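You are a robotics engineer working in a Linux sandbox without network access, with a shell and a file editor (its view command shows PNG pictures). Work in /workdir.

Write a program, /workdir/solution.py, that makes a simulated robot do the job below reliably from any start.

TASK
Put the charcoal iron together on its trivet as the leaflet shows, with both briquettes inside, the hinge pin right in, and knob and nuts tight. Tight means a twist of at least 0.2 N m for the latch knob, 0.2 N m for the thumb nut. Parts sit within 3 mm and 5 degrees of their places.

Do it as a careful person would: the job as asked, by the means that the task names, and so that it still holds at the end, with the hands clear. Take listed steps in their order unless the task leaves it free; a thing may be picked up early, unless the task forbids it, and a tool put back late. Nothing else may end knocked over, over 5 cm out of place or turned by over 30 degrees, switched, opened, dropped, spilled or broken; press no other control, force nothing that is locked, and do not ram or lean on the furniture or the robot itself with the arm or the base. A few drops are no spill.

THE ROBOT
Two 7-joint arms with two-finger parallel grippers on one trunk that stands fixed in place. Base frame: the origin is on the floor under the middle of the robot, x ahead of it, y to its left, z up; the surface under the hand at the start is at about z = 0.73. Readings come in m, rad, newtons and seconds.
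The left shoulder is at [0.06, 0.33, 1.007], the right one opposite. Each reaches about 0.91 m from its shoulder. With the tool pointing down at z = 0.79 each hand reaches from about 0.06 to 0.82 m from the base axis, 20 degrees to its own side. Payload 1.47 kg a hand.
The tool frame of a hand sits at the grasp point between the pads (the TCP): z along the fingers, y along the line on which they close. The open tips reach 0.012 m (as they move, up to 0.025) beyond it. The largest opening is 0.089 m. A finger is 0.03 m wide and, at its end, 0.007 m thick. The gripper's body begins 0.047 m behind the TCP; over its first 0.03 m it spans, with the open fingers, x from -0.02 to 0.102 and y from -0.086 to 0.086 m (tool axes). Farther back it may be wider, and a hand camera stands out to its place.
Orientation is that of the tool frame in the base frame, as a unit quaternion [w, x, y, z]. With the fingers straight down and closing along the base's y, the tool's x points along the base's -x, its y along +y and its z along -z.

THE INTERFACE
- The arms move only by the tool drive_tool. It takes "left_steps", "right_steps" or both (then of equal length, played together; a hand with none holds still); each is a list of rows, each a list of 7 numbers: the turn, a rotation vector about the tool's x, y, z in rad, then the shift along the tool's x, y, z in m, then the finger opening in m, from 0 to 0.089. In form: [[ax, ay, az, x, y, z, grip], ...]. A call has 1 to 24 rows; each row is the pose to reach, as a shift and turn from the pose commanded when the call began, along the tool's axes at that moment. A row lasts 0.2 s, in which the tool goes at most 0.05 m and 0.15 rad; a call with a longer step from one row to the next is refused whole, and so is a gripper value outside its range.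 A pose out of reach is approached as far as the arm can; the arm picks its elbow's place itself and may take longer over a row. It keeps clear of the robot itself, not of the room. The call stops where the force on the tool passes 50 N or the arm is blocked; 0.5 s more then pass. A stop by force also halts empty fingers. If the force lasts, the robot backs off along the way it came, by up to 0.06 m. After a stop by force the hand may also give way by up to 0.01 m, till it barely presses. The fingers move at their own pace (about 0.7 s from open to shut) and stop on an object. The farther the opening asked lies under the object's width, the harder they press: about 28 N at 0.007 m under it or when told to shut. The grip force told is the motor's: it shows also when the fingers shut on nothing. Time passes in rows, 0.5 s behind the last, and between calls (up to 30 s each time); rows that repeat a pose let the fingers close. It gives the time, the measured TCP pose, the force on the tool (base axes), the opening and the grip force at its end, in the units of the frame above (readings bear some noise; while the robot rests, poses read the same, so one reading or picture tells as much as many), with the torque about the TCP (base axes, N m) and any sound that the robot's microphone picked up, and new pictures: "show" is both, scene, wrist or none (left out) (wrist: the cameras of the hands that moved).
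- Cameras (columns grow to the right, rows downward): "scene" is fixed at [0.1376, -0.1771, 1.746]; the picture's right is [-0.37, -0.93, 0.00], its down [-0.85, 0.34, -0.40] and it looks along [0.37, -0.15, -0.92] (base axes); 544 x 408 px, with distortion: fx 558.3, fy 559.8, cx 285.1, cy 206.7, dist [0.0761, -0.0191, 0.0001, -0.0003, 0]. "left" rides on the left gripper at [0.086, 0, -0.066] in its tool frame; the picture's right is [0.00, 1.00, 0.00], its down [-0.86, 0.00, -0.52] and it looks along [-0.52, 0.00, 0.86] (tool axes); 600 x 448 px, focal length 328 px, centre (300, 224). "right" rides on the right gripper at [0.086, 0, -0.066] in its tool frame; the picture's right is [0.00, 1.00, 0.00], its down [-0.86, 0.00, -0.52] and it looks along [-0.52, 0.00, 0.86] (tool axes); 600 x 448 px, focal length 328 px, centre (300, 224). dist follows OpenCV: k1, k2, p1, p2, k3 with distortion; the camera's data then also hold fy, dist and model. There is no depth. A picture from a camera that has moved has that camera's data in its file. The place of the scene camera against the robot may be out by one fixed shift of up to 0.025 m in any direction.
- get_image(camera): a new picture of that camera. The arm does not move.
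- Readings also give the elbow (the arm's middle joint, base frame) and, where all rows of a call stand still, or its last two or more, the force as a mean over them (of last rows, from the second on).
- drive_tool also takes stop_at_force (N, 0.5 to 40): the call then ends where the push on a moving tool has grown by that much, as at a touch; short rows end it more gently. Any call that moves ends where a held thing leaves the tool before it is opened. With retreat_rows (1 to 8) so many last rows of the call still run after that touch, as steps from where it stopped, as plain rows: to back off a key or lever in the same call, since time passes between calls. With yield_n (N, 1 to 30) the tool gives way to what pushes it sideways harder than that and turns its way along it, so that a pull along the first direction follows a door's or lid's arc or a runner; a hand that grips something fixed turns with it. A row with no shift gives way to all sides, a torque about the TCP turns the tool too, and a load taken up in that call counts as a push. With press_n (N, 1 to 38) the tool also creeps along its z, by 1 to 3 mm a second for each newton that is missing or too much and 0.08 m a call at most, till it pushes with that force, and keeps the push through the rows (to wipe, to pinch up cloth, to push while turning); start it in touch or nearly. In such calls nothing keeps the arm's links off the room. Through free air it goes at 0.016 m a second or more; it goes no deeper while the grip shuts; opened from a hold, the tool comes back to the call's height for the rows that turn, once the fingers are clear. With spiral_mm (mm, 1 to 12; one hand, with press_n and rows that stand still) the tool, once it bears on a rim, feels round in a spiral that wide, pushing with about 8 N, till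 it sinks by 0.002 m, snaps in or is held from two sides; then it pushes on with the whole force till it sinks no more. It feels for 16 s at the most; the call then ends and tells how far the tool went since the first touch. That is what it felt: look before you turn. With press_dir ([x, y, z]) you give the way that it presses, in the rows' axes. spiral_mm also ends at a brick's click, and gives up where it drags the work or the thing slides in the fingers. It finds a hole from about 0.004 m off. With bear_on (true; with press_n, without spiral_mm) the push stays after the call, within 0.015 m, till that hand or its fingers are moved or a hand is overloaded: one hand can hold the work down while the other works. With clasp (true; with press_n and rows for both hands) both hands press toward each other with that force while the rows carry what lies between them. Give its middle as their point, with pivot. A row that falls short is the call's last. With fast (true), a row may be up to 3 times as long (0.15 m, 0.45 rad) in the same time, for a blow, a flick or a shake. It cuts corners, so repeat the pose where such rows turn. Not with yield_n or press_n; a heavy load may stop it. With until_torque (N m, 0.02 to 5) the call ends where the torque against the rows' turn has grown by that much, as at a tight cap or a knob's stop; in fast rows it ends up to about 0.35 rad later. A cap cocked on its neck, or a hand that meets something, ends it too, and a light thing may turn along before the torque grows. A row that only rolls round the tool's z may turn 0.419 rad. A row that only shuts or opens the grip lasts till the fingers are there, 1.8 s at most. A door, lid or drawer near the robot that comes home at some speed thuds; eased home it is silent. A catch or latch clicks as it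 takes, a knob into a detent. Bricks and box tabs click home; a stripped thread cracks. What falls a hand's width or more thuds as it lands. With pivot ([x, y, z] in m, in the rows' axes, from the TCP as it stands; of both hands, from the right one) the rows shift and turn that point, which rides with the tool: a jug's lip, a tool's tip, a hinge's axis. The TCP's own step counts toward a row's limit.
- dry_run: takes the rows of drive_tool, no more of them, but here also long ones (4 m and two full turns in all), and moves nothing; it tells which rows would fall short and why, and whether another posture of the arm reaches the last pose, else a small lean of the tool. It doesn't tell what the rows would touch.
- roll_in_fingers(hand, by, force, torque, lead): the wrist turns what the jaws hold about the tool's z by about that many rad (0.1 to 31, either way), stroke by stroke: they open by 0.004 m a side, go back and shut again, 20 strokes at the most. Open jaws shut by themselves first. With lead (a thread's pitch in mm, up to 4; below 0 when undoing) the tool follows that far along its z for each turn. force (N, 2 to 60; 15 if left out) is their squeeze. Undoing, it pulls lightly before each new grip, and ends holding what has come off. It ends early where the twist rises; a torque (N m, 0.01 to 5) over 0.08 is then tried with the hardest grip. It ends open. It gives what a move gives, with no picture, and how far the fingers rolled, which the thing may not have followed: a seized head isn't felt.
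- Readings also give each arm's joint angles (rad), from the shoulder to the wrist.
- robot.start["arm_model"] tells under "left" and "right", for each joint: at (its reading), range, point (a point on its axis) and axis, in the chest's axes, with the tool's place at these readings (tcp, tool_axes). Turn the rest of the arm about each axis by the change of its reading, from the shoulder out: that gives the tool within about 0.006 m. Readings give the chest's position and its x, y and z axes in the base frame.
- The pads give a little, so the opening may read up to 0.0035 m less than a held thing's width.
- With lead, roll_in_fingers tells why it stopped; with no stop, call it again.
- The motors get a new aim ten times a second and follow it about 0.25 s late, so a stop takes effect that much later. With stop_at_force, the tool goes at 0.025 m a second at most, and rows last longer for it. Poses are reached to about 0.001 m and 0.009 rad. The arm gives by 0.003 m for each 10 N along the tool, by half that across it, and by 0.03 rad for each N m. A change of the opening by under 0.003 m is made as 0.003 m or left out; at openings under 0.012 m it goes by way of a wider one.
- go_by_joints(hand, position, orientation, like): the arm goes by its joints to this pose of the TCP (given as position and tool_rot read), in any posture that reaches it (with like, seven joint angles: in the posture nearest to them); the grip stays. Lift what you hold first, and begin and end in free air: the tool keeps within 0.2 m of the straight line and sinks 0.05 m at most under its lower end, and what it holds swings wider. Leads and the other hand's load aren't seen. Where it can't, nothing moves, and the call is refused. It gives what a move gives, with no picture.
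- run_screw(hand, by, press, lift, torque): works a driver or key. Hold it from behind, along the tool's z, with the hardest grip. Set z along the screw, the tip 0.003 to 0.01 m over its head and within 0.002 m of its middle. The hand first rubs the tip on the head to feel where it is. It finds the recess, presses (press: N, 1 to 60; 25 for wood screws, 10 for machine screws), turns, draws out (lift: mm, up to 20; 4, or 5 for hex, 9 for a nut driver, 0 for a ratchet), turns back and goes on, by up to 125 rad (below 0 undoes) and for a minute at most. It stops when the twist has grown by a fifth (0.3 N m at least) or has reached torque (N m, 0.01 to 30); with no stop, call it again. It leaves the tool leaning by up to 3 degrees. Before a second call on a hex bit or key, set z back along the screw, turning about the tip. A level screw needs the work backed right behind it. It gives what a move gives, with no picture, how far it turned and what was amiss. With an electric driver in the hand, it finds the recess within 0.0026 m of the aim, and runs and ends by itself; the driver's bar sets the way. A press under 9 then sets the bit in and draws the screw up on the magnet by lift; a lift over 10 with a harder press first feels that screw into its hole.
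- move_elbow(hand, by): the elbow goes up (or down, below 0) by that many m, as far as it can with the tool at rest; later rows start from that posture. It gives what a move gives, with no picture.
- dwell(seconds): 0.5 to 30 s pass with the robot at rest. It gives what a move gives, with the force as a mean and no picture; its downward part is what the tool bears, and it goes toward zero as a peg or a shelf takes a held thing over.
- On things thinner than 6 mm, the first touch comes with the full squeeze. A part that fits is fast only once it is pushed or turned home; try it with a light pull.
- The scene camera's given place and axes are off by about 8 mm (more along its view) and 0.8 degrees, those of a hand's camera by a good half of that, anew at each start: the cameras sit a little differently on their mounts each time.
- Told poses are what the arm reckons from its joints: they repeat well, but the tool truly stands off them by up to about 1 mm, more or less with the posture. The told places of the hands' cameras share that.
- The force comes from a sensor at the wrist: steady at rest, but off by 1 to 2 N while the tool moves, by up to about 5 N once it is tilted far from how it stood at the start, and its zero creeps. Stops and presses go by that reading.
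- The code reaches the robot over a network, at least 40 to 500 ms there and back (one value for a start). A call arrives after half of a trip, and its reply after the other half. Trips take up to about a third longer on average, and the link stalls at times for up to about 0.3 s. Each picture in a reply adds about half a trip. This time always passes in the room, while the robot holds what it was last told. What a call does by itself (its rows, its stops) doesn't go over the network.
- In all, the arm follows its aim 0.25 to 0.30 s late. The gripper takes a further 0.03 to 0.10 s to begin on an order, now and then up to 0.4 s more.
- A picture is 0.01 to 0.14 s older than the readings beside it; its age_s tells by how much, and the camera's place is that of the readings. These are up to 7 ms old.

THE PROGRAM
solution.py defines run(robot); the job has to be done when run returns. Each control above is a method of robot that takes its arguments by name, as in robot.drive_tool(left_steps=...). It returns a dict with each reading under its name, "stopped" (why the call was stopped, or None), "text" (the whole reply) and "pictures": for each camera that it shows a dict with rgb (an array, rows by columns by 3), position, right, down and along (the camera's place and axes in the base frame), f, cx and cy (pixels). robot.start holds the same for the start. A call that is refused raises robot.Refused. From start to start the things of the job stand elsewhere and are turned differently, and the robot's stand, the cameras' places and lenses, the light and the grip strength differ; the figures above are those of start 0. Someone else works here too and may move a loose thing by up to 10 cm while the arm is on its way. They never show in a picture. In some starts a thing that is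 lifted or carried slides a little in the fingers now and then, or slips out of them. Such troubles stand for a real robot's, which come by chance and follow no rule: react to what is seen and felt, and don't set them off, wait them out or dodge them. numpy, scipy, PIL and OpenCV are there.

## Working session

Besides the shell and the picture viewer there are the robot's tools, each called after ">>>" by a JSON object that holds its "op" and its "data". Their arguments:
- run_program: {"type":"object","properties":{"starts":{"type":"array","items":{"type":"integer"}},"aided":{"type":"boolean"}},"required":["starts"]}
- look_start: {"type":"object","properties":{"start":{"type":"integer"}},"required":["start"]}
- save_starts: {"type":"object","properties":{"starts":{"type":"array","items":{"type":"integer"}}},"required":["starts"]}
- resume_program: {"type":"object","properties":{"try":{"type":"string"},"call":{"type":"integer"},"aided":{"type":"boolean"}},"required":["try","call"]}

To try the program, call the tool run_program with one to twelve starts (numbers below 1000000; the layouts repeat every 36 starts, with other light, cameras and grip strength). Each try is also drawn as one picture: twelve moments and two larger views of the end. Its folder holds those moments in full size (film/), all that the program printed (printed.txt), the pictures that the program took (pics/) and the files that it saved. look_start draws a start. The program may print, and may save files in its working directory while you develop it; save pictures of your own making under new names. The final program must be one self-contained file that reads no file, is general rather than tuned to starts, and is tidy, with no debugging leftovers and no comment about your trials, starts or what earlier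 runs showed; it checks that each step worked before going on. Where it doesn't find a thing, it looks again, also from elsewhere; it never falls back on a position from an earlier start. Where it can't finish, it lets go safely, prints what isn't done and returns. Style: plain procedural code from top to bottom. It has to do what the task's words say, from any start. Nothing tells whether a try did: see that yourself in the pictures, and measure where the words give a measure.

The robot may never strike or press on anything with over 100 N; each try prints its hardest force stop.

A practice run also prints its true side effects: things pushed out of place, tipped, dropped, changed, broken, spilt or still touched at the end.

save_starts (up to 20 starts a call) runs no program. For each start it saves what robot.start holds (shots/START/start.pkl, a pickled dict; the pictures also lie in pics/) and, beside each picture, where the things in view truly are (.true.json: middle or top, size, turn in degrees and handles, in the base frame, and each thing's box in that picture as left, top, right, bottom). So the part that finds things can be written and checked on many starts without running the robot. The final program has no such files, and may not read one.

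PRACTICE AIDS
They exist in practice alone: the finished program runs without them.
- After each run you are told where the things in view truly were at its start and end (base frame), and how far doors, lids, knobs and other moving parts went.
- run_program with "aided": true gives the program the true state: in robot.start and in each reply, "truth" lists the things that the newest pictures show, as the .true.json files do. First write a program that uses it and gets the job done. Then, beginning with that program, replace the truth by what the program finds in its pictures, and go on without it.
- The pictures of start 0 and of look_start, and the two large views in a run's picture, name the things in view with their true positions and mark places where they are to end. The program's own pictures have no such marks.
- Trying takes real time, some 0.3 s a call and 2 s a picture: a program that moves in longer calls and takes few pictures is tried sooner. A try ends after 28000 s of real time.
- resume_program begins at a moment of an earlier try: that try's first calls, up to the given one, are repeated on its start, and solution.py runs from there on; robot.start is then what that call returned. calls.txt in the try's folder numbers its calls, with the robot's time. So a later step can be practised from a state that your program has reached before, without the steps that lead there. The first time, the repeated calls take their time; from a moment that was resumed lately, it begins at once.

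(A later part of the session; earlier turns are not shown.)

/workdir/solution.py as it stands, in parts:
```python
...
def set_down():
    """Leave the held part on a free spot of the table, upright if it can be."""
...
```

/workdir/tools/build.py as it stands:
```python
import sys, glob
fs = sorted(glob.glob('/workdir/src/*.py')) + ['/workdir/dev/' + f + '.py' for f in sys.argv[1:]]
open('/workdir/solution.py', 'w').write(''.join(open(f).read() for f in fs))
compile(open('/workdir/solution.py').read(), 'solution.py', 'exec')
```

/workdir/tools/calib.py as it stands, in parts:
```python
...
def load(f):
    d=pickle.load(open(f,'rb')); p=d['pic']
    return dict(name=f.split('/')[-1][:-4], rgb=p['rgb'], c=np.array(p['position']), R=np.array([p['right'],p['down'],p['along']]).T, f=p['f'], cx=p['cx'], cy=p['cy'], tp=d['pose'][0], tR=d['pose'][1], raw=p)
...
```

>>> {"op": "run_program", "data": {"starts": [24,25,26,27,28,29]}}

```text
start 24: the program ran to its end; ended at 1178 s after 648 calls; force stops 0; side effects: none; picture: runs/044_start24/film.png
truly, at the start (base frame, m): fire grate middle [0.423, -0.129, 0.754], turned -91.0 degrees; charcoal briquette middle [0.257, -0.049, 0.748], turned 15.0 degrees; charcoal briquette middle [0.281, -0.12, 0.748], turned 143.0 degrees; iron lid middle [0.562, -0.146, 0.783], turned -82.0 degrees; hinge pin middle [0.437, -0.62, 0.746], turned -90.0 degrees; handle pillar middle [0.294, -0.298, 0.758], turned -4.0 degrees; handle pillar middle [0.218, -0.466, 0.758], turned -142.0 degrees; wooden handle middle [0.526, -0.532, 0.743], turned 92.0 degrees; latch knob middle [0.444, -0.545, 0.753], turned -83.0 degrees; thumb nut middle [0.375, -0.502, 0.745], turned 62.0 degrees; thumb nut middle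 [0.388, -0.567, 0.745], turned -88.0 degrees; pressure screw middle [0.455, 0.015, 0.767], turned -90.0 degrees; charcoal iron body middle [0.41, -0.343, 0.791], turned -90.0 degrees; wing nut middle [0.385, 0.045, 0.749], turned -90.0 degrees; spacer tube middle [0.53, 0.0, 0.764], turned -90.0 degrees; spacer tube middle [0.53, 0.05, 0.764], turned -90.0 degrees
truly, at the end (base frame, m): fire grate middle [0.41, -0.336, 0.783], turned -91.0 degrees; charcoal briquette middle [0.411, -0.286, 0.788], turned 29.0 degrees; iron lid middle [0.41, -0.343, 0.866], turned -91.0 degrees; hinge pin middle [0.403, -0.244, 0.822], turned -91.0 degrees; handle pillar middle [0.409, -0.38, 0.852], turned -57.0 degrees; handle pillar middle [0.41, -0.281, 0.852], turned -100.0 degrees; wooden handle middle [0.41, -0.33, 0.893], turned 89.0 degrees; latch knob middle [0.409, -0.426, 0.839], turned -74.0 degrees; thumb nut middle [0.41, -0.281, 0.913], turned 179.0 degrees; thumb nut middle [0.409, -0.381, 0.913], turned -15.0 degrees; charcoal iron body middle [0.41, -0.343, 0.791], turned -91.0 degrees; lower roller middle [0.354, 0.375, 0.759], turned 180.0 degrees; upper roller middle [0.274, 0.39, 0.759], turned 180.0 degrees; wing nut middle [0.385, 0.13, 0.749], turned -90.0 degrees; thick washer middle [0.465, 0.145, 0.749], turned -90.0 degrees; leaflet middle [0.751, -0.186, 0.863], turned -89.0 degrees
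nut: it slipped out of the fingers
done

start 25: the program ran to its end; ended at 1600 s after 792 calls; force stops 0; side effects: none; picture: runs/044_start25/film.png
truly, at the start (base frame, m): fire grate middle [0.557, -0.091, 0.754], turned -3.0 degrees; charcoal briquette middle [0.418, -0.041, 0.748], turned 34.0 degrees; charcoal briquette middle [0.389, -0.17, 0.748], turned 133.0 degrees; iron lid middle [0.657, -0.377, 0.783], turned 104.0 degrees; hinge pin middle [0.537, -0.57, 0.746], turned -90.0 degrees; handle pillar middle [0.375, -0.313, 0.758], turned 139.0 degrees; handle pillar middle [0.487, -0.62, 0.758], turned -74.0 degrees; wooden handle middle [0.341, -0.483, 0.743], turned -101.0 degrees; latch knob middle [0.411, -0.554, 0.741], turned 32.0 degrees; thumb nut middle [0.409, -0.413, 0.737], turned -36.0 degrees; thumb nut middle [0.413, -0.468, 0.737], turned 101.0 degrees; pressure screw middle [0.555, 0.065, 0.767], turned -90.0 degrees; wing nut middle [0.485, 0.095, 0.749], turned -90.0 degrees; spacer tube middle [0.63, 0.05, 0.764], turned -90.0 degrees; crank middle [0.372, 0.13, 0.741], turned 0.0 degrees; spacer tube middle [0.63, 0.1, 0.764], turned -90.0 degrees
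truly, at the end (base frame, m): fire grate middle [0.51, -0.286, 0.783], turned -90.0 degrees; charcoal briquette middle [0.51, -0.319, 0.788], turned -31.0 degrees; charcoal briquette middle [0.511, -0.237, 0.788], turned 29.0 degrees; iron lid middle [0.51, -0.293, 0.866], turned -91.0 degrees; hinge pin middle [0.503, -0.194, 0.822], turned -91.0 degrees; handle pillar middle [0.511, -0.23, 0.852], turned 135.0 degrees; handle pillar middle [0.51, -0.33, 0.852], turned -159.0 degrees; wooden handle middle [0.51, -0.281, 0.893], turned 90.0 degrees; latch knob middle [0.509, -0.376, 0.839], turned -3.0 degrees; thumb nut middle [0.51, -0.33, 0.913], turned 28.0 degrees; thumb nut middle [0.511, -0.23, 0.913], turned 172.0 degrees; charcoal iron body middle [0.51, -0.293, 0.791], turned -91.0 degrees; leaflet middle [0.858, -0.203, 0.863], turned -92.0 degrees; wing nut middle [0.485, 0.18, 0.749], turned -90.0 degrees; crank middle [0.372, 0.13, 0.741], turned 0.0 degrees; thick washer middle [0.565, 0.195, 0.749], turned -90.0 degrees
knob: the hand met something on its way down
knob: the hand met something on its way down
knob: the hand met something on its way down
knob: it isn't where it was
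done

start 26: the program ran to its end; ended at 1285 s after 679 calls; force stops 0; side effects: none; picture: runs/044_start26/film.png
truly, at the start (base frame, m): fire grate middle [0.556, -0.182, 0.754], turned -94.0 degrees; charcoal briquette middle [0.419, -0.067, 0.748], turned 128.0 degrees; charcoal briquette middle [0.463, -0.194, 0.748], turned 109.0 degrees; iron lid middle [0.696, -0.33, 0.783], turned 96.0 degrees; hinge pin middle [0.587, -0.67, 0.746], turned -90.0 degrees; handle pillar middle [0.416, -0.361, 0.758], turned 81.0 degrees; handle pillar middle [0.363, -0.539, 0.758], turned 1.0 degrees; wooden handle middle [0.411, -0.564, 0.743], turned 98.0 degrees; latch knob middle [0.462, -0.699, 0.745], turned 40.0 degrees; thumb nut middle [0.535, -0.549, 0.745], turned 164.0 degrees; thumb nut middle [0.563, -0.6, 0.745], turned 164.0 degrees; crank middle [0.422, 0.03, 0.741], turned 0.0 degrees; wing nut middle [0.535, -0.005, 0.749], turned -90.0 degrees; pressure screw middle [0.605, -0.035, 0.767], turned -90.0 degrees; wing nut middle [0.535, 0.08, 0.749], turned -90.0 degrees; charcoal iron body middle [0.56, -0.393, 0.791], turned -90.0 degrees
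truly, at the end (base frame, m): fire grate middle [0.56, -0.385, 0.783], turned -90.0 degrees; charcoal briquette middle [0.56, -0.419, 0.788], turned 90.0 degrees; charcoal briquette middle [0.56, -0.337, 0.788], turned 30.0 degrees; iron lid middle [0.56, -0.393, 0.866], turned -91.0 degrees; hinge pin middle [0.552, -0.294, 0.822], turned -90.0 degrees; handle pillar middle [0.56, -0.43, 0.852], turned 86.0 degrees; handle pillar middle [0.561, -0.33, 0.852], turned 31.0 degrees; wooden handle middle [0.559, -0.38, 0.893], turned 89.0 degrees; latch knob middle [0.559, -0.476, 0.839], turned -71.0 degrees; thumb nut middle [0.559, -0.43, 0.913], turned -71.0 degrees; thumb nut middle [0.56, -0.33, 0.913], turned -95.0 degrees; charcoal iron body middle [0.56, -0.393, 0.791], turned -90.0 degrees; upper roller middle [0.424, 0.34, 0.759], turned 180.0 degrees; lower roller middle [0.504, 0.325, 0.759], turned 180.0 degrees; leaflet middle [0.904, -0.314, 0.863], turned -91.0 degrees; pressure block middle [0.407, 0.545, 0.766], turned -90.0 degrees
handle: it isn't where it was
done

start 27: the program ran to its end; ended at 1186 s after 605 calls; force stops 0; side effects: none; picture: runs/044_start27/film.png
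truly, at the start (base frame, m): fire grate middle [0.546, -0.127, 0.754], turned 61.0 degrees; charcoal briquette middle [0.343, -0.267, 0.748], turned 168.0 degrees; charcoal briquette middle [0.43, -0.11, 0.748], turned 104.0 degrees; iron lid middle [0.624, -0.345, 0.783], turned -95.0 degrees; hinge pin middle [0.487, -0.62, 0.746], turned -90.0 degrees; handle pillar middle [0.48, -0.521, 0.766], turned 94.0 degrees; handle pillar middle [0.721, -0.545, 0.758], turned -128.0 degrees; wooden handle middle [0.344, -0.49, 0.743], turned 98.0 degrees; latch knob middle [0.417, -0.606, 0.753], turned -84.0 degrees; thumb nut middle [0.612, -0.501, 0.737], turned 22.0 degrees; thumb nut middle [0.485, -0.57, 0.745], turned 2.0 degrees; pressure screw middle [0.505, 0.015, 0.767], turned -90.0 degrees; spacer tube middle [0.58, 0.0, 0.764], turned -90.0 degrees; wing nut middle [0.435, 0.045, 0.749], turned -90.0 degrees; spacer tube middle [0.58, 0.05, 0.764], turned -90.0 degrees; thick washer middle [0.515, 0.085, 0.749], turned -90.0 degrees
truly, at the end (base frame, m): fire grate middle [0.46, -0.335, 0.783], turned -90.0 degrees; charcoal briquette middle [0.459, -0.287, 0.788], turned 150.0 degrees; charcoal briquette middle [0.46, -0.369, 0.788], turned 30.0 degrees; iron lid middle [0.46, -0.343, 0.866], turned -90.0 degrees; hinge pin middle [0.452, -0.244, 0.822], turned -90.0 degrees; handle pillar middle [0.461, -0.28, 0.852], turned 113.0 degrees; handle pillar middle [0.46, -0.38, 0.852], turned 143.0 degrees; wooden handle middle [0.461, -0.329, 0.893], turned 90.0 degrees; latch knob middle [0.46, -0.426, 0.839], turned 172.0 degrees; thumb nut middle [0.46, -0.28, 0.913], turned 81.0 degrees; thumb nut middle [0.46, -0.38, 0.913], turned 21.0 degrees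; charcoal iron body middle [0.46, -0.342, 0.791], turned -90.0 degrees; lower roller middle [0.404, 0.375, 0.759], turned 180.0 degrees; leaflet middle [0.818, -0.246, 0.863], turned -89.0 degrees; wing nut middle [0.435, 0.13, 0.749], turned -90.0 degrees; thick washer middle [0.515, 0.145, 0.749], turned -90.0 degrees
done

start 28: the program ran to its end; ended at 1397 s after 691 calls; force stops 0; side effects: none; picture: runs/044_start28/film.png
truly, at the start (base frame, m): fire grate middle [0.621, -0.129, 0.754], turned 48.0 degrees; charcoal briquette middle [0.355, -0.141, 0.748], turned -34.0 degrees; charcoal briquette middle [0.386, -0.221, 0.748], turned 111.0 degrees; iron lid middle [0.634, -0.35, 0.783], turned -92.0 degrees; hinge pin middle [0.538, -0.62, 0.746], turned -90.0 degrees; handle pillar middle [0.398, -0.518, 0.758], turned 136.0 degrees; handle pillar middle [0.718, -0.447, 0.758], turned 159.0 degrees; wooden handle middle [0.38, -0.35, 0.743], turned -105.0 degrees; latch knob middle [0.367, -0.591, 0.745], turned 18.0 degrees; thumb nut middle [0.495, -0.515, 0.745], turned -77.0 degrees; thumb nut middle [0.72, -0.589, 0.737], turned -179.0 degrees; charcoal iron body middle [0.51, -0.343, 0.791], turned -90.0 degrees; pressure screw middle [0.555, 0.015, 0.767], turned -90.0 degrees; wing nut middle [0.485, 0.045, 0.749], turned -90.0 degrees; crank middle [0.372, 0.08, 0.741], turned 0.0 degrees; wing nut middle [0.485, 0.13, 0.749], turned -90.0 degrees
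truly, at the end (base frame, m): fire grate middle [0.51, -0.335, 0.783], turned -90.0 degrees; charcoal briquette middle [0.51, -0.287, 0.788], turned -91.0 degrees; charcoal briquette middle [0.51, -0.368, 0.788], turned 30.0 degrees; iron lid middle [0.51, -0.343, 0.866], turned -91.0 degrees; hinge pin middle [0.503, -0.244, 0.822], turned -90.0 degrees; handle pillar middle [0.511, -0.28, 0.852], turned 168.0 degrees; handle pillar middle [0.51, -0.38, 0.852], turned -113.0 degrees; wooden handle middle [0.51, -0.329, 0.893], turned -91.0 degrees; latch knob middle [0.509, -0.426, 0.839], turned -71.0 degrees; thumb nut middle [0.509, -0.38, 0.913], turned -36.0 degrees; thumb nut middle [0.511, -0.28, 0.913], turned 151.0 degrees; charcoal iron body middle [0.51, -0.342, 0.791], turned -91.0 degrees; upper roller middle [0.374, 0.39, 0.759], turned -180.0 degrees; lower roller middle [0.454, 0.376, 0.759], turned -180.0 degrees; leaflet middle [0.86, -0.257, 0.863], turned -90.0 degrees; wing nut middle [0.485, 0.13, 0.749], turned -90.0 degrees
handle: it slipped out of the fingers
nut: it isn't where it was
done

start 29: the program ran to its end; ended at 1293 s after 695 calls; force stops 0; side effects: none; picture: runs/044_start29/film.png
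truly, at the start (base frame, m): fire grate middle [0.516, -0.146, 0.754], turned 1.0 degrees; charcoal briquette middle [0.34, -0.17, 0.748], turned -60.0 degrees; charcoal briquette middle [0.456, -0.23, 0.748], turned -101.0 degrees; iron lid middle [0.659, -0.346, 0.783], turned -88.0 degrees; hinge pin middle [0.538, -0.67, 0.746], turned -90.0 degrees; handle pillar middle [0.516, -0.569, 0.766], turned -166.0 degrees; handle pillar middle [0.4, -0.575, 0.758], turned -75.0 degrees; wooden handle middle [0.363, -0.421, 0.743], turned -83.0 degrees; latch knob middle [0.438, -0.714, 0.745], turned 80.0 degrees; thumb nut middle [0.499, -0.619, 0.745], turned 63.0 degrees; thumb nut middle [0.443, -0.646, 0.741], turned 83.0 degrees; pressure screw middle [0.555, -0.035, 0.767], turned -90.0 degrees; wing nut middle [0.485, -0.005, 0.749], turned -90.0 degrees; crank middle [0.372, 0.03, 0.741], turned 0.0 degrees; thick washer middle [0.565, 0.035, 0.749], turned -90.0 degrees; spacer tube middle [0.63, -0.05, 0.764], turned -90.0 degrees
truly, at the end (base frame, m): fire grate middle [0.51, -0.385, 0.783], turned -90.0 degrees; charcoal briquette middle [0.51, -0.336, 0.788], turned -150.0 degrees; charcoal briquette middle [0.509, -0.418, 0.788], turned -150.0 degrees; iron lid middle [0.51, -0.392, 0.866], turned -90.0 degrees; hinge pin middle [0.502, -0.293, 0.822], turned -90.0 degrees; handle pillar middle [0.51, -0.429, 0.852], turned -134.0 degrees; handle pillar middle [0.511, -0.33, 0.852], turned -39.0 degrees; wooden handle middle [0.511, -0.379, 0.893], turned -90.0 degrees; latch knob middle [0.509, -0.476, 0.839], turned -72.0 degrees; thumb nut middle [0.51, -0.329, 0.913], turned 150.0 degrees; thumb nut middle [0.51, -0.429, 0.913], turned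 169.0 degrees; charcoal iron body middle [0.51, -0.392, 0.791], turned -90.0 degrees; lower roller middle [0.454, 0.326, 0.759], turned -180.0 degrees; leaflet middle [0.838, -0.295, 0.863], turned -94.0 degrees
done
```

```bash
cd /workdir; cat src/7_paths.py; head -c 600 runs/044_start25/calls.txt
```

```text
# ------------------------------------------------------------------ getting about

OVERHANG, WRIST_ROOM, HOUSING_ROOM, ELBOW_ROOM, MAP_CELL = 7.0, 66.0, 38.0, 155.0, 5
HOME, USUAL_POSTURE = (420, -130, 1060), [0.5, 0.0, 0.0, 1.5, 0.0, 1.5, 0.0]


@functools.cache
def hand_hull(shut, wide):
    """The room that the hand takes while its fingers close from one opening to another."""
    tip, inner, outer = finger_reach(shut), shut / 2, wide / 2
    links = [block((-19, 19), (inner, outer + out), [tip - back]) for back, out in ((85, 42), (58, 34), (32, 16))]
    knuckle = [block((-7, 7), (inner, y), [z]) for y, z in ((50, -95), (51 + 0.45 * wide, -35 - 0.25 * wide), (outer + 26, tip - 50))]
    finger = [block((-16, 16), (inner, outer + 7), (tip - 37, tip)), block((-8, 8), (inner, outer + 14), (tip - 45, tip - 10)),
              np.vstack(links), np.vstack(knuckle)]
    stalk = np.vstack([block((25, 50), (-9, 9), [-150]), block((74, 98), (-9, 9), [-76])])
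    return shape_of([apply(turned(z=side), piece) for side in (0, 180) for piece in finger]
                    + [block((-20, 20), (-55, 55), (-77, -47)), block((-38, 38), (-55, 55), (-150, -77)),
                       lathe([(48, -290), (48, -150)], 8), block((72, 109), (-13, 13), (-92, -50)), stalk], 7)


def elbow_of(tool, up):
    """Where the elbow stands if it is lifted toward this direction, and the way in which it then stands out."""
    reach = reach_of(tool)
    along = np.clip((UPPER_ARM ** 2 - FOREARM ** 2 + reach @ reach) / (2 * length(reach)), -UPPER_ARM, UPPER_ARM)
    lift = up - up @ unit(reach) * unit(reach)
    return STATE['shoulder'] + along * unit(reach) + np.sqrt(UPPER_ARM ** 2 - along ** 2) * unit(lift), lift


def wall_gap(tool, hull):
    """How far the hand, the wrist and the motor housing beside it keep from the wall that stands next to the table."""
    wrist, along = apply(tool, WRIST), tool[:3, 2]
    bend = unit(np.cross(along, elbow_of(tool, UP)[0] - STATE['shoulder'] - reach_of(tool)))
    housing = wrist[1] + WRIST_OFFSET * np.cross(bend, along)[1] - 60 * abs(bend[1])
    return min(apply(tool, hull['points'])[:, 1].min() + OVERHANG, wrist[1] - WRIST_ROOM, housing - HOUSING_ROOM) - STATE['side']


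def elbow_gap(tool):
    """How far the elbow keeps from the wall when it stands in the plane of the shoulder and the tool's axis."""
    elbow, lift = elbow_of(tool, -tool[:3, 2])
    return elbow[1] - ELBOW_ROOM - STATE['side'] if lift[2] > 0.25 else -np.inf


def crowding(pose, shape, ignored=()):
    """A cost for how near a shape comes to the things known; endless where it would touch one."""
    points, cost = apply(pose, shape['points']), 0.0
    for thing in known():
        beyond = length(points - middle_of(thing['name'], thing['pose'])) - radius_of(thing['name'])
        if beyond.min() < 50 and all(thing is not other for other in ignored):
            near = apply(inverse(thing['pose']), points[beyond < max(beyond.min(), 0) + 8])
            gaps = np.array([distance_to(SHAPES[thing['name']], near).min(), distance_to(shape, apply(inverse(pose), points_of(thing))).min()])
            if gaps.min() < 1:
                return np.inf
            cost += (np.maximum(7 - gaps, 0) ** 2).sum() / 20
    return cost


def strain(tool, hull):
    """A cost for an awkward tool pose, endless where it can't be taken; the camera should stay over ground that is known."""
    reach, roll, tilt, elbow = length(reach_of(tool)), abs(wrist_roll(tool)), 180 - tilt_of(tool), elbow_gap(tool)
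    if not LEAST_REACH < reach < MOST_REACH or roll > 158 or tilt > 63 or elbow < 0:
        return np.inf
    if wall_gap(tool, hull) < 0 or apply(tool, hull['points'])[:, 2].min() < STATE['table'] + 1:
        return np.inf
    nearly = np.maximum([(reach - MOST_REACH + 21) / 8, (LEAST_REACH + 40 - reach) / 20, (40 - elbow) / 20], 0)
    return nearly.sum() + 0.015 * max(astray(apply(tool, (102, 0, -66))), 0) + (roll / 130) ** 4 + 0.02 * tilt


def cheapest(options, further):
    """Of (cost, option) pairs, the option that is cheapest once its further cost is added; None if none will do."""
    least, best = np.inf, None
    for cost, option in sorted(options, key=lambda pair: pair[0]):
        if cost >= least:
            break
        cost += further(option)
        if cost < least:
            least, best = cost, option
    return best


def within_bounds(tool, margin=0.0):
    """The pose, shifted as far as the arm's reach and the wall demand."""
    inward = unit((STATE['shoulder'] - tool[:3, 3]) * (1, 1, 0))
    for _ in range(200):
        reach = length(reach_of(tool))
        if LEAST_REACH <= reach <= MOST_REACH:
            break
        tool = moved(*inward * np.sign(reach - LEAST_REACH)) @ tool
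    return moved(y=max(margin - wall_gap(tool, hand_hull(0, round(max(opening(), STATE['width'])))), 0)) @ tool


def ground():
    """A map of the height to keep: clear of the things known, and of any loose part wherever it may stand."""
    low, high = np.array(WORKSPACE)
    floor = STATE['table'] + (ROD_TOP if loose('lid') or lacking('lid') else 80)
    heights = np.full((high - low)[::-1] // MAP_CELL, floor, np.float32)
    pieces = [apply(thing['pose'], corners) for thing in STATE['things'] if thing is not STATE['held'] for corners in SHAPES[thing['name']]['corners']]
    for corners in sorted(pieces, key=lambda corners: corners[:, 2].max()):
        cv2.fillConvexPoly(heights, cv2.convexHull(np.int32((corners[:, :2] - low) / MAP_CELL)), float(max(corners[:, 2].max(), floor)))
    return cv2.dilate(heights, cv2.getStructuringElement(cv2.MORPH_ELLIPSE, (11, 11))) + 15


def least_height(tool, heights):
    """The lowest z at which the hand and what it holds pass over the map."""
    points = hand_hull(0, round(max(opening(), STATE['width'])))['points']
    if STATE['held']:
        points = np.vstack([points, apply(STATE['hold'], SHAPES[STATE['held']['name']]['points'])])
    points = apply(tool, points)
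    columns, rows = np.clip((points[:, :2] - WORKSPACE[0]) // MAP_CELL, 0, np.array(heights.shape[::-1]) - 1).astype(int).T
    return tool[2, 3] + (heights[rows, columns] - points[:, 2]).max()


def aloft(tool):
    return moved(z=max(least_height(tool, ground()) - tool[2, 3], 0)) @ tool


def sweep(start, goal):
    """Poses on a straight line along which the tool's axis takes the shortest way and the wrist rolls the way that its range allows."""
    leans = [unit(np.cross(tool[:3, 2], UP)) * (180 - tilt_of(tool)) for tool in (start, goal)]
    first, last = (yaw_of(turned(*-lean) @ tool) for lean, tool in zip(leans, (start, goal)))
    swing = wrap(heading(apply(goal, WRIST) - STATE['shoulder']) - heading(apply(start, WRIST) - STATE['shoulder']))
    swing += wrist_roll(goal) - wrist_roll(start)
    swing += wrap(last - first - swing)
    way, change = goal[:3, 3] - start[:3, 3], leans[1] - leans[0]
    shares = np.linspace(0, 1, int(max(length(way) / 22, np.hypot(swing, length(change)) / 7)) + 2)
    return [within_bounds(pose_of(start[:3, 3] + share * way, leans[0] + share * change) @ pointing_down((0, 0, 0), first + share * swing), 6)
            for share in shares]


def elbow_swing():
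    """How far the elbow stands out to the right of the upright plane through shoulder and wrist."""
    outward = unit(np.cross(apply(tool_pose(), WRIST) - STATE['shoulder'], UP))
    return (1000 * np.array(STATE['reply']['right_elbow']) - STATE['shoulder']) @ outward


def mind_elbow():
    """Lift the elbow if it has swung out near the wall; returns how many rows it is safe to go."""
    def room():
        return 1000 * STATE['reply']['right_elbow'][1] - STATE['side'] - ELBOW_ROOM

    if elbow_swing() > (40 if room() < 40 else 100):
        call('move_elbow', hand='right', by=0.2)
        track(STATE['aim'], False)
    return int(np.clip(room() / 16, 2, 20 if tilt_of(tool_pose()) > 145 else 5))


def wrist_flipped():
    """Whether the wrist has turned over, as it may after the tool has lain in line with the forearm."""
    return abs(STATE['reply']['right_joint angles'][4]) > 1.75 and tilt_of(tool_pose()) > 145


def restore_posture():
    """Take the arm with its empty hand back to its usual posture, high up and far from the wall."""
    shift((HOME[2] - STATE['aim'][2, 3]) * UP)
    shift(HOME - STATE['aim'][:3, 3])
    call('go_by_joints', hand='right', position=[value / 1000 for value in HOME], orientation=[0.0, 1.0, 0.0, 0.0], like=USUAL_POSTURE)
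    STATE['aim'] = tool_pose()


def way_over(goal, width):
    """Rows that rise over what stands between and end above the pose; the fingers take the opening once they have risen."""
    before, STATE['width'] = STATE['width'], width
    poses, heights = sweep(STATE['aim'], goal), ground()
    least = [least_height(pose, heights) for pose in poses]
    zs = [max(pose[2, 3], *least[max(k - 1, 0):k + 2]) for k, pose in enumerate(poses)]
    way = [moved(z=min(max(zs[:k + 1]), max(zs[k:])) - pose[2, 3]) @ pose for k, pose in enumerate(poses)]
    STATE['width'] = before
    return ([(pose, before) for pose in line(STATE['aim'], way[0], 30)]
            + [(within_bounds(pose, 6), width) for start, end in zip(way, way[1:]) for pose in line(start, end, 30)])


def travel(goal, width=None):
    """Go to the pose over the top of everything, then come down to it ready to stop at a touch."""
    width = STATE['width'] if width is None else width
    rows, restored = way_over(goal, width), False
    while rows:
        count = mind_elbow()
        part, rows = [(pose, rows[0][1]) for pose in line(STATE['aim'], rows[0][0], 45)] + rows[1:count], rows[count:]
        drive(*zip(*part))
        if wrist_flipped() and not STATE['held'] and not restored:
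            restore_posture()
            rows, restored = way_over(goal, width), True
    goal = within_bounds(goal, 6)
    if STATE['aim'][2, 3] > goal[2, 3] + 1 and feel(goal, 7):
        STATE['bumps'].append(goal[:2, 3])
        shift(30 * UP)
        raise Setback('the hand met something on its way down')


def park_left_arm():
    change = inverse(tool_pose('left')) @ moved(350, 350, 1100) @ pose_of(turn=turn_of(tool_pose('left')))
    call('drive_tool', left_steps=[row_of(between(np.eye(4), change, k / 16), 89) for k in range(1, 17)])


def look_from(pose, width):
    """A picture from the pose, or from as near to it as the hand gets."""
    try:
        travel(pose, width)
    except Setback as setback:
        print(f'looking round: {setback}')
    return take_view()


def scan(xs, ys):
    """Pictures from over a grid of places, at changing finger openings; straight down where that doesn't fold the arm."""
    views = []
    for row, y in enumerate(ys):
        for x in xs[::(-1) ** row]:
            pose = pointing_down((x, y, STATE['table'] + 240), 180, -min((x - 300) / 4, 31))
            views.append(look_from(pose, (89, 60, 30)[len(views) % 3]))
    return views


def survey():
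    """Calibrate the camera and find the iron's body and the parts round it."""
    park_left_arm()
    views = scan((360, 460, 600), (-460, -290, -120, 50))
    find_mount(views)
    find_body(views)
    if lacking('body'):
        views += scan((390, 530), (-30, -200, -380))
        find_body(views)
    if lacking('body'):
        raise Setback("the iron's body isn't to be seen")
    near = [look_from(pointing_down(apply(thing_named('body')['pose'], (88, 0, 183)), yaw), 40) for yaw in (270, 180, 90)]
    calibrate_mount(views + near, known(), sweeps=())
    take_stock(views)
    STATE['first views'] = views
    if any(map(lacking, GRIPS)):
        search()


def search():
    """Look for the lacking parts round where they were last, then over the whole table from two other grids, content with ever less."""
    x, y, _ = middle_of('body', thing_named('body')['pose'])
    grids = [(x + np.array([-120, -10, 110]) + dx, y + np.array([-220, -70, 80, 230]) + dy, least)
             for dx, dy, least in ((0, 0, LIKELY), (-45, 70, POSSIBLE))]
    for thing in [thing for thing in STATE['things'] if thing.get('lost')][:1]:
        grids.insert(0, (thing['pose'][0, 3] + np.array([-100, 10]), thing['pose'][1, 3] + np.array([-80, 0, 80]), SURE))
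    views, found = [], []
    for xs, ys, least in grids:
        views = views[-6:] + scan(fitted_into(xs, 350, x + 130), fitted_into(ys, STATE['side'] + 110, y + 300))
        check_loose(views)
        found += find_anywhere(views)
        adopt(found, least)
        if not any(map(lacking, GRIPS)):
            return


def fitted_into(values, low, high):
    return np.linspace(min(max(values[0], low), high - 80), max(min(values[-1], high), low + 80), len(values))


def loose(name):
    return [thing for thing in known() if thing['name'] == name and not thing.get('placed')]
1 3.9 s drive_tool
2 7.3 s drive_tool
3 10.5 s drive_tool
4 11.7 s drive_tool
5 12.7 s drive_tool
6 14.9 s drive_tool
7 15.9 s drive_tool
8 18.3 s drive_tool
9 19.3 s drive_tool
10 20.4 s drive_tool
11 22.5 s drive_tool
12 24.0 s drive_tool
13 25.1 s drive_tool
14 27.5 s drive_tool
15 28.5 s drive_tool
16 29.5 s drive_tool
17 31.6 s drive_tool
18 32.6 s drive_tool
19 34.5 s drive_tool
20 36.4 s drive_tool
21 37.4 s drive_tool
22 39.7 s drive_tool
23 40.7 s drive_tool
24 43.2 s drive_tool
25 44.2 s drive_tool
26 46.8 s drive_tool
27 47.9 s drive_tool
28 48.9 s drive_tool
29 51.5 s drive_tool
30
```

View /workdir/runs/044_start25/film.png

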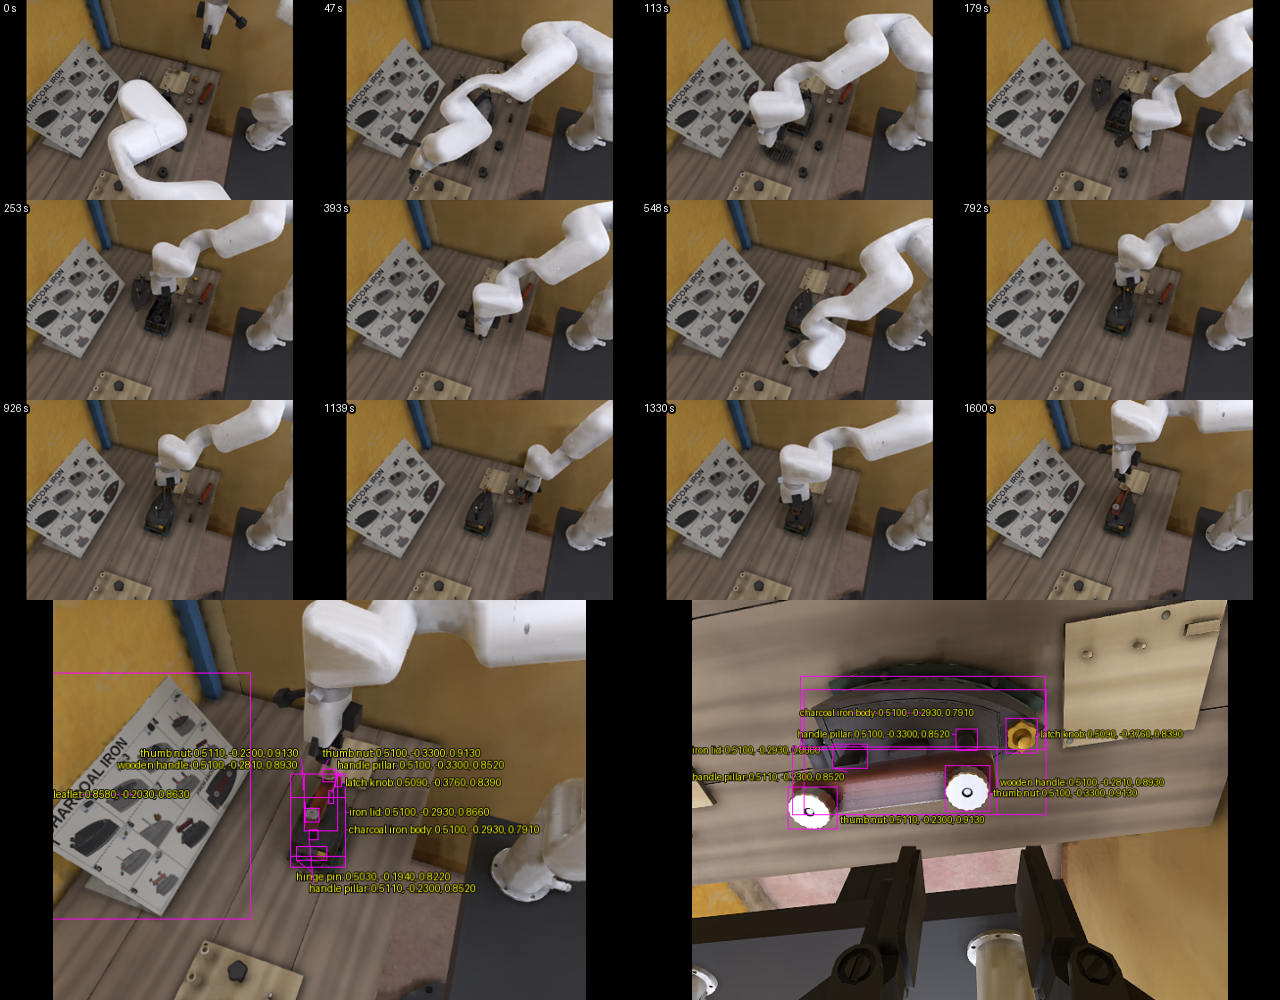

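```bash
cd /workdir && ls runs/044_start25/pics | head -8; python3 - <<'E'
import glob, json, os, numpy as np
fs = sorted(glob.glob('runs/044_start25/pics/*_right.json'), key=lambda f: int(os.path.basename(f).split('_')[0]))
print(json.load(open(fs[5])))
for f in fs[38:85]:
    j = json.load(open(f)); print(os.path.basename(f), np.round(j.get('position', []), 3), np.round(j.get('along', []), 2))
E
cat tools/mont.py
```

```text
000_left.json
000_left.png
000_right.json
000_right.png
000_scene.json
000_scene.png
006_right.json
006_right.png
{'position': [0.5006, -0.2918, 1.0704], 'right': [-0.0006, -1.0, -0.0056], 'down': [-1.0, 0.0006, 0.0011], 'along': [-0.0011, 0.0056, -1.0], 'f': 328.3, 'cx': 300.0, 'cy': 224.0, 'age_s': 0.034}
168_right.json [ 0.68  -0.472  0.853] [-0.12  0.5  -0.86]
174_right.json [ 0.51  -0.194  0.942] [ 0.   -0.51 -0.86]
187_right.json [ 0.59  -0.522  0.948] [-0.52  0.01 -0.86]
189_right.json [ 0.589 -0.57   0.923] [-0.52 -0.01 -0.86]
192_right.json [ 0.589 -0.57   0.874] [-0.52 -0.01 -0.86]
197_right.json [ 0.588 -0.571  0.855] [-0.51  0.   -0.86]
203_right.json [ 0.499 -0.251  0.948] [-0.52  0.01 -0.86]
205_right.json [ 0.499 -0.14   0.948] [-0.51  0.01 -0.86]
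208_right.json [ 0.5   -0.195  0.92 ] [-0.52  0.   -0.86]
227_right.json [ 0.391 -0.554  0.97 ] [ 0.01 -0.22 -0.98]
230_right.json [ 0.402 -0.508  0.938] [ 0.03 -0.23 -0.97]
233_right.json [ 0.427 -0.52   0.898] [ 0.04 -0.22 -0.97]
238_right.json [ 0.45  -0.528  0.885] [ 0.04 -0.23 -0.97]
252_right.json [ 0.399 -0.056  0.96 ] [ 0.24  0.   -0.97]
256_right.json [ 0.429 -0.074  0.934] [ 0.18 -0.14 -0.97]
277_right.json [ 0.31  -0.032  0.874] [ 0.86 -0.08 -0.51]
280_right.json [ 0.319 -0.088  0.856] [ 0.87 -0.07 -0.48]
283_right.json [ 0.343 -0.093  0.815] [ 0.87 -0.06 -0.49]
288_right.json [ 0.364 -0.097  0.797] [ 0.87 -0.07 -0.48]
302_right.json [ 0.422 -0.006  0.959] [ 0.35 -0.2  -0.92]
306_right.json [ 0.452 -0.192  1.066] [-0.09  0.   -1.  ]
310_right.json [ 0.553 -0.192  1.069] [-0. -0. -1.]
312_right.json [ 0.553 -0.112  1.069] [-0. -0. -1.]
314_right.json [ 0.453 -0.112  1.066] [-0.09  0.   -1.  ]
317_right.json [ 0.452 -0.032  1.065] [-0.09  0.   -1.  ]
319_right.json [ 0.554 -0.033  1.069] [-0.    0.01 -1.  ]
325_right.json [ 0.444 -0.499  1.062] [-0.15 -0.   -0.99]
328_right.json [ 0.544 -0.499  1.068] [-0.  0. -1.]
330_right.json [ 0.66  -0.498  1.069] [-0.  0. -1.]
332_right.json [ 0.66  -0.349  1.068] [-0.01  0.   -1.  ]
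334_right.json [ 0.544 -0.349  1.069] [ 0.  0. -1.]
336_right.json [ 0.444 -0.349  1.061] [-0.15 -0.   -0.99]
338_right.json [ 0.444 -0.199  1.062] [-0.15  0.   -0.99]
340_right.json [ 0.544 -0.199  1.069] [-0.01  0.   -1.  ]
343_right.json [ 0.659 -0.198  1.069] [-0. -0. -1.]
345_right.json [ 0.659 -0.048  1.069] [-0. -0. -1.]
347_right.json [ 0.544 -0.049  1.068] [-0. -0. -1.]
349_right.json [ 0.444 -0.049  1.062] [-0.15  0.01 -0.99]
352_right.json [0.436 0.017 0.959] [ 0.26 -0.4  -0.88]
356_right.json [ 0.436 -0.044  0.92 ] [ 0.22 -0.38 -0.9 ]
358_right.json [ 0.466 -0.072  0.892] [ 0.22 -0.37 -0.9 ]
363_right.json [ 0.49  -0.093  0.889] [ 0.23 -0.37 -0.9 ]
375_right.json [ 0.556 -0.055  0.936] [-0.52  0.   -0.85]
378_right.json [ 0.562 -0.11   0.912] [-0.52  0.01 -0.86]
380_right.json [ 0.563 -0.061  0.937] [-0.52  0.01 -0.86]
383_right.json [ 0.562 -0.11   0.913] [-0.52  0.01 -0.86]
385_right.json [ 0.563 -0.111  0.862] [-0.52  0.01 -0.86]
import sys, cv2, numpy as np, os
out=sys.argv[1]; cols=int(sys.argv[2]); sc=float(sys.argv[3]); fs=sys.argv[4:]
g=float(os.environ.get('G',1)); crop=os.environ.get('CROP')
ims=[cv2.imread(f) for f in fs]
if crop:
    a=[int(v) for v in crop.split(',')]; ims=[i[a[1]:a[3],a[0]:a[2]] for i in ims]
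ims=[(255*(i/255.)**g).astype(np.uint8) for i in ims]
ims=[cv2.resize(i,None,fx=sc,fy=sc,interpolation=cv2.INTER_CUBIC if sc>1 else cv2.INTER_AREA) for i in ims]
h=max(i.shape[0] for i in ims); w=max(i.shape[1] for i in ims)
rows=(len(ims)+cols-1)//cols
M=np.zeros((rows*h,cols*w,3),np.uint8)
for k,i in enumerate(ims):
    r,c=divmod(k,cols); M[r*h:r*h+i.shape[0],c*w:c*w+i.shape[1]]=i
    cv2.putText(M,'/'.join(fs[k].replace('/pics','').split('/')[-2:]),(c*w+4,r*h+14),0,0.45,(0,255,255),1)
cv2.imwrite(out,M)
```

```bash
cd /workdir && P=runs/044_start25/pics; python3 tools/mont.py tmp/a.png 4 0.6 $(for n in 238 252 256 277 280 283 288 302 352 356 363 375; do echo $P/${n}_right.png; done); sed -n '196,260p' runs/044_start25/calls.txt | awk '{printf "%s:%s ", $1,$2}'
```

```text
196:417.4 197:418.8 198:422.0 199:423.7 200:425.7 201:426.7 202:429.6 203:431.0 204:433.0 205:436.6 206:439.1 207:443.5 208:447.0 209:448.3 210:449.5 211:451.1 212:452.9 213:457.7 214:458.7 215:460.5 216:462.7 217:463.8 218:469.4 219:470.4 220:471.8 221:473.8 222:474.8 223:476.2 224:478.8 225:479.8 226:481.0 227:484.8 228:486.6 229:488.4 230:490.2 231:492.7 232:494.5 233:499.6 234:502.6 235:505.2 236:507.9 237:508.9 238:510.8 239:512.4 240:513.4 241:520.2 242:521.2 243:522.7 244:525.9 245:527.5 246:529.5 247:530.5 248:534.7 249:539.1 250:542.4 251:543.8 252:545.0 253:546.6 254:548.4 255:552.9 256:554.7 257:556.5 258:557.9 259:559.1 260:560.1 
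```

View /workdir/tmp/a.png

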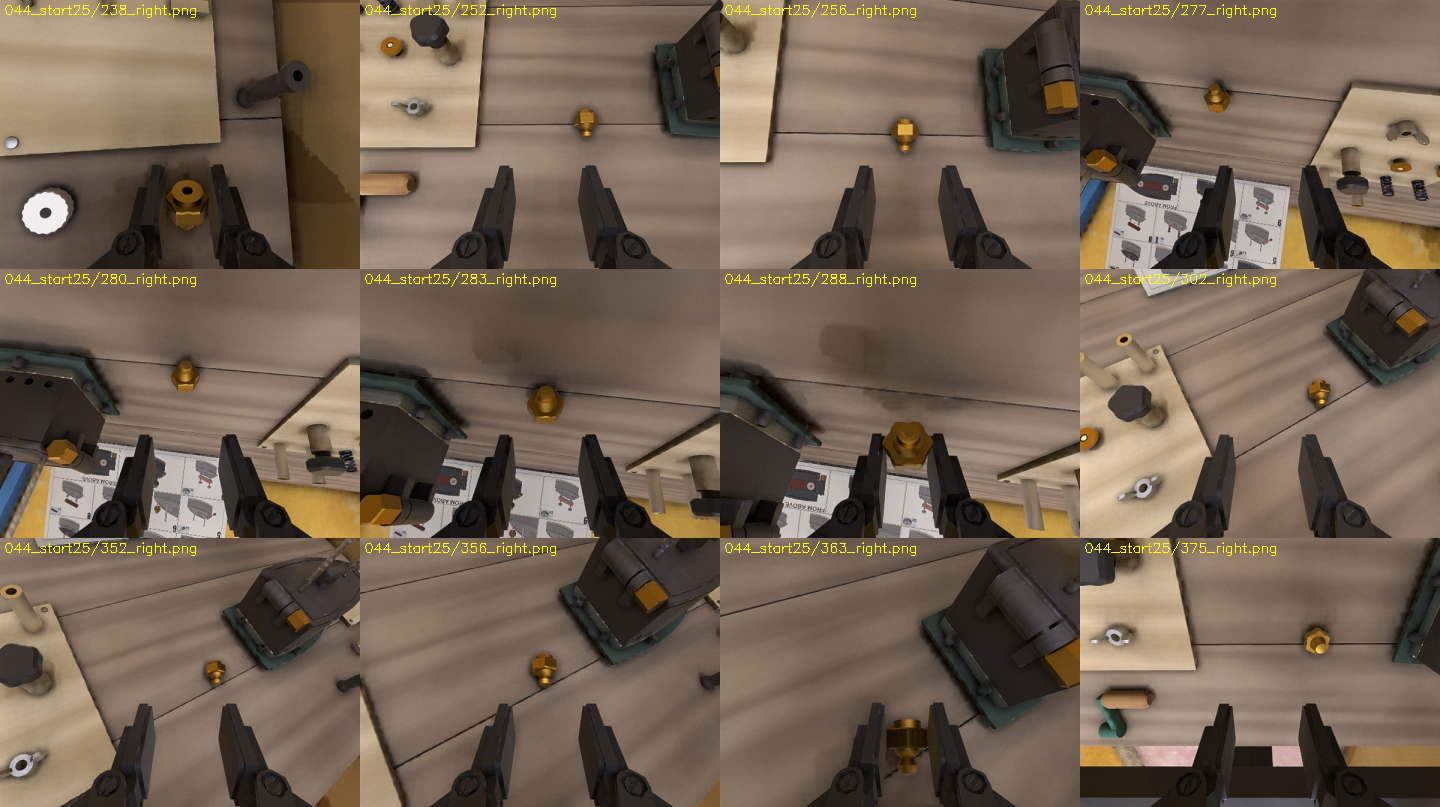

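```bash
cd /workdir && cp solution.py tmp/final_044.py && cat > dev/knob.py <<'E'

STEPS = STEPS[:5] + [dict(STEPS[5], way=lambda step: set_down())]
E
python3 tools/build.py log knob && cat src/5_motion.py
```

```text
# ------------------------------------------------------------------ moving the arm

UPPER_ARM, FOREARM, WRIST, WRIST_OFFSET = 297.6, 351.2, (0, 0, -247), 76.0
LEAST_REACH, MOST_REACH = 160.0, 645.0


class Setback(Exception):
    """A step went wrong in a way that a fresh try may mend."""


class Impasse(Exception):
    """A step went wrong for good."""


def call(name, **arguments):
    try:
        STATE['reply'] = getattr(STATE['robot'], name)(**arguments)
    except STATE['robot'].Refused as refusal:
        raise Setback(str(refusal))
    return STATE['reply']


def tool_pose(hand='right'):
    w, x, y, z = STATE['reply'][hand + '_tool_rot']
    return pose_of(1000 * np.array(STATE['reply'][hand + '_position']), Rotation.from_quat([x, y, z, w]).as_rotvec(degrees=True))


def force():
    return np.array(STATE['reply']['right_contact_force'], float)


def twist():
    return STATE['reply']['right_ft_torque'][2]


def opening():
    return 1000 * STATE['reply']['right_grip_width']


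def pointing_down(position, yaw, lean=0.0):
    """A tool pose with the camera on the side opposite to yaw; lean swings the fingers toward yaw."""
    return moved(*position) @ turned(z=yaw) @ turned(y=180 - lean)


def yaw_of(tool):
    return heading(tool[:3, 1]) - 90


def between(start, goal, share):
    pose = pose_of(turn=share * turn_of(goal @ inverse(start))) @ start
    pose[:3, 3] = start[:3, 3] + share * (goal[:3, 3] - start[:3, 3])
    return pose


def row_of(change, width):
    return [float(value) for value in (*np.radians(turn_of(change)), *change[:3, 3] / 1000, np.clip(width, 0, 89) / 1000)]


def track(aim, anchored):
    """Keep the estimate of the commanded pose, from which all rows count, in step with the readings."""
    error, way = inverse(aim) @ tool_pose(), (aim - STATE['aim'])[:3, 3]
    adrift = length(error[:3, 3]) > 1.5 or length(turn_of(error)) > 0.9
    if "on the row's line" in STATE['reply']['text']:
        STATE['aim'] = between(STATE['aim'], aim, np.clip((tool_pose() - STATE['aim'])[:3, 3] @ way / (way @ way + 1e-6), 0, 1))
    else:
        STATE['aim'] = between(aim, tool_pose(), 1.0 if STATE['reply']['stopped'] else 0.0 if anchored else 1.0 if adrift else 0.25)


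def drive(poses, widths=None, anchored=False, **options):
    """Go through the poses, one row each; tells whether a stop that was asked for ended the move.

    anchored says that the fingers hold something fixed, which draws the tool off its commanded pose.
    """
    rows = list(zip(poses, widths or [STATE['width']] * len(poses)))
    for first in range(0, len(rows), 20):
        part = rows[first:first + 20]
        reply = call('drive_tool', right_steps=[row_of(inverse(STATE['aim']) @ pose, width) for pose, width in part], **options)
        STATE['width'] = part[-1][1]
        track(part[-1][0], anchored)
        if STATE['held'] and opening() < 0.5 * GRIPS[STATE['held']['name']]['width']:
            STATE['held'].update(lost=True, pose=tool_pose() @ STATE['hold'])
            STATE['held'] = None
            raise Setback('it slipped out of the fingers')
        if reply['stopped']:
            if 'stop_at_force' in options or 'until_torque' in options:
                return True
            raise Setback(reply['stopped'])
    return False


def line(start, goal, step):
    count = int(max(length(goal[:3, 3] - start[:3, 3]) / step, length(turn_of(goal @ inverse(start))) / 8.2)) + 1
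    return [between(start, goal, k / count) for k in range(1, count + 1)]


def move(goal, step=30.0, rest=1, **options):
    return drive(line(STATE['aim'], goal, step) + [goal] * rest, **options)


def shift(by, **options):
    return move(moved(*by) @ STATE['aim'], **options)


def feel(goal, limit, step=5.0):
    """Go toward the pose till something pushes back twice at one spot; returns how far short of it the tool is."""
    short = np.inf
    while move(goal, step=step, stop_at_force=limit):
        before, short = short, length(goal[:3, 3] - tool_pose()[:3, 3])
        if before - short < 0.8:
            return short
    short = length(goal[:3, 3] - tool_pose()[:3, 3])
    return short if short > 4 else 0.0


def set_grip(width):
    drive([STATE['aim']] * 3, [width] * 3)
    return opening()


def rolls(pose, angle, step=21.0):
    count = int(np.ceil(abs(angle) / step))
    return [pose @ turned(z=angle * k / count) for k in range(1, count + 1)]


def reach_of(tool):
    """The way from the shoulder to the arm's last bend, which lies behind the hand and off its axis."""
    toward = unit(apply(inverse(tool), STATE['shoulder']) * (1, 1, 0))
    return apply(tool, WRIST + WRIST_OFFSET * toward) - STATE['shoulder']


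def wrist_roll(tool):
    """Degrees by which the last joint stands off the middle of its range."""
    return wrap(yaw_of(tool) - heading(apply(tool, WRIST) - STATE['shoulder']) - 180)


def take_view():
    """A picture of the hand camera with the arm at rest."""
    drive([STATE['aim']], show='wrist')
    view = view_of(STATE['reply']['pictures']['right'], tool_pose(), opening())
    view['blockers'] = [(SHAPES[STATE['held']['name']], tool_pose() @ STATE['hold'])] if STATE['held'] else []
    return view


def begin(robot):
    shoulder = 1000 * (np.array(robot.start['chest position']) + robot.start['arm_model']['right']['point'][0])
    STATE.update(robot=robot, reply=robot.start, shoulder=shoulder, mount=GIVEN_MOUNT, width=89.0, held=None, things=[], doubted=[], bumps=[],
                 table=730.0, side=-600.0, area=outline_of(block(*zip(*WORKSPACE), [0])[0]), clarity=0.8)
    STATE['aim'] = tool_pose()
```

>>> {"op": "run_program", "data": {"starts": [25], "aided": true}}

```text
start 25: the program ran to its end; ended at 623 s after 284 calls; force stops 0; side effects: none; picture: runs/045_start25/film.png
truly, at the start (base frame, m): fire grate middle [0.557, -0.091, 0.754], turned -3.0 degrees; charcoal briquette middle [0.418, -0.041, 0.748], turned 34.0 degrees; charcoal briquette middle [0.389, -0.17, 0.748], turned 133.0 degrees; iron lid middle [0.657, -0.377, 0.783], turned 104.0 degrees; hinge pin middle [0.537, -0.57, 0.746], turned -90.0 degrees; handle pillar middle [0.375, -0.313, 0.758], turned 139.0 degrees; handle pillar middle [0.487, -0.62, 0.758], turned -74.0 degrees; wooden handle middle [0.341, -0.483, 0.743], turned -101.0 degrees; latch knob middle [0.411, -0.554, 0.741], turned 32.0 degrees; thumb nut middle [0.409,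 -0.413, 0.737], turned -36.0 degrees; thumb nut middle [0.413, -0.468, 0.737], turned 101.0 degrees; pressure screw middle [0.555, 0.065, 0.767], turned -90.0 degrees; wing nut middle [0.485, 0.095, 0.749], turned -90.0 degrees; spacer tube middle [0.63, 0.05, 0.764], turned -90.0 degrees; crank middle [0.372, 0.13, 0.741], turned 0.0 degrees; spacer tube middle [0.63, 0.1, 0.764], turned -90.0 degrees
truly, at the end (base frame, m): fire grate middle [0.51, -0.286, 0.783], turned -90.0 degrees; charcoal briquette middle [0.51, -0.319, 0.788], turned -30.0 degrees; charcoal briquette middle [0.51, -0.237, 0.788], turned 30.0 degrees; iron lid middle [0.51, -0.293, 0.866], turned -90.0 degrees; hinge pin middle [0.502, -0.194, 0.822], turned -90.0 degrees; handle pillar middle [0.375, -0.313, 0.758], turned 139.0 degrees; wooden handle middle [0.341, -0.483, 0.743], turned -101.0 degrees; latch knob middle [0.465, -0.103, 0.745], turned 150.0 degrees; thumb nut middle [0.409, -0.413, 0.737], turned -36.0 degrees; thumb nut middle [0.413, -0.468, 0.737], turned 101.0 degrees; pressure screw middle [0.555, 0.065, 0.767], turned -90.0 degrees; charcoal iron body middle [0.51, -0.293, 0.791], turned -90.0 degrees; wing nut middle [0.485, 0.095, 0.749], turned -90.0 degrees; spacer tube middle [0.63, 0.05, 0.764], turned -90.0 degrees; spacer tube middle [0.63, 0.1, 0.764], turned -90.0 degrees; crank middle [0.372, 0.13, 0.741], turned 0.0 degrees
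done
```

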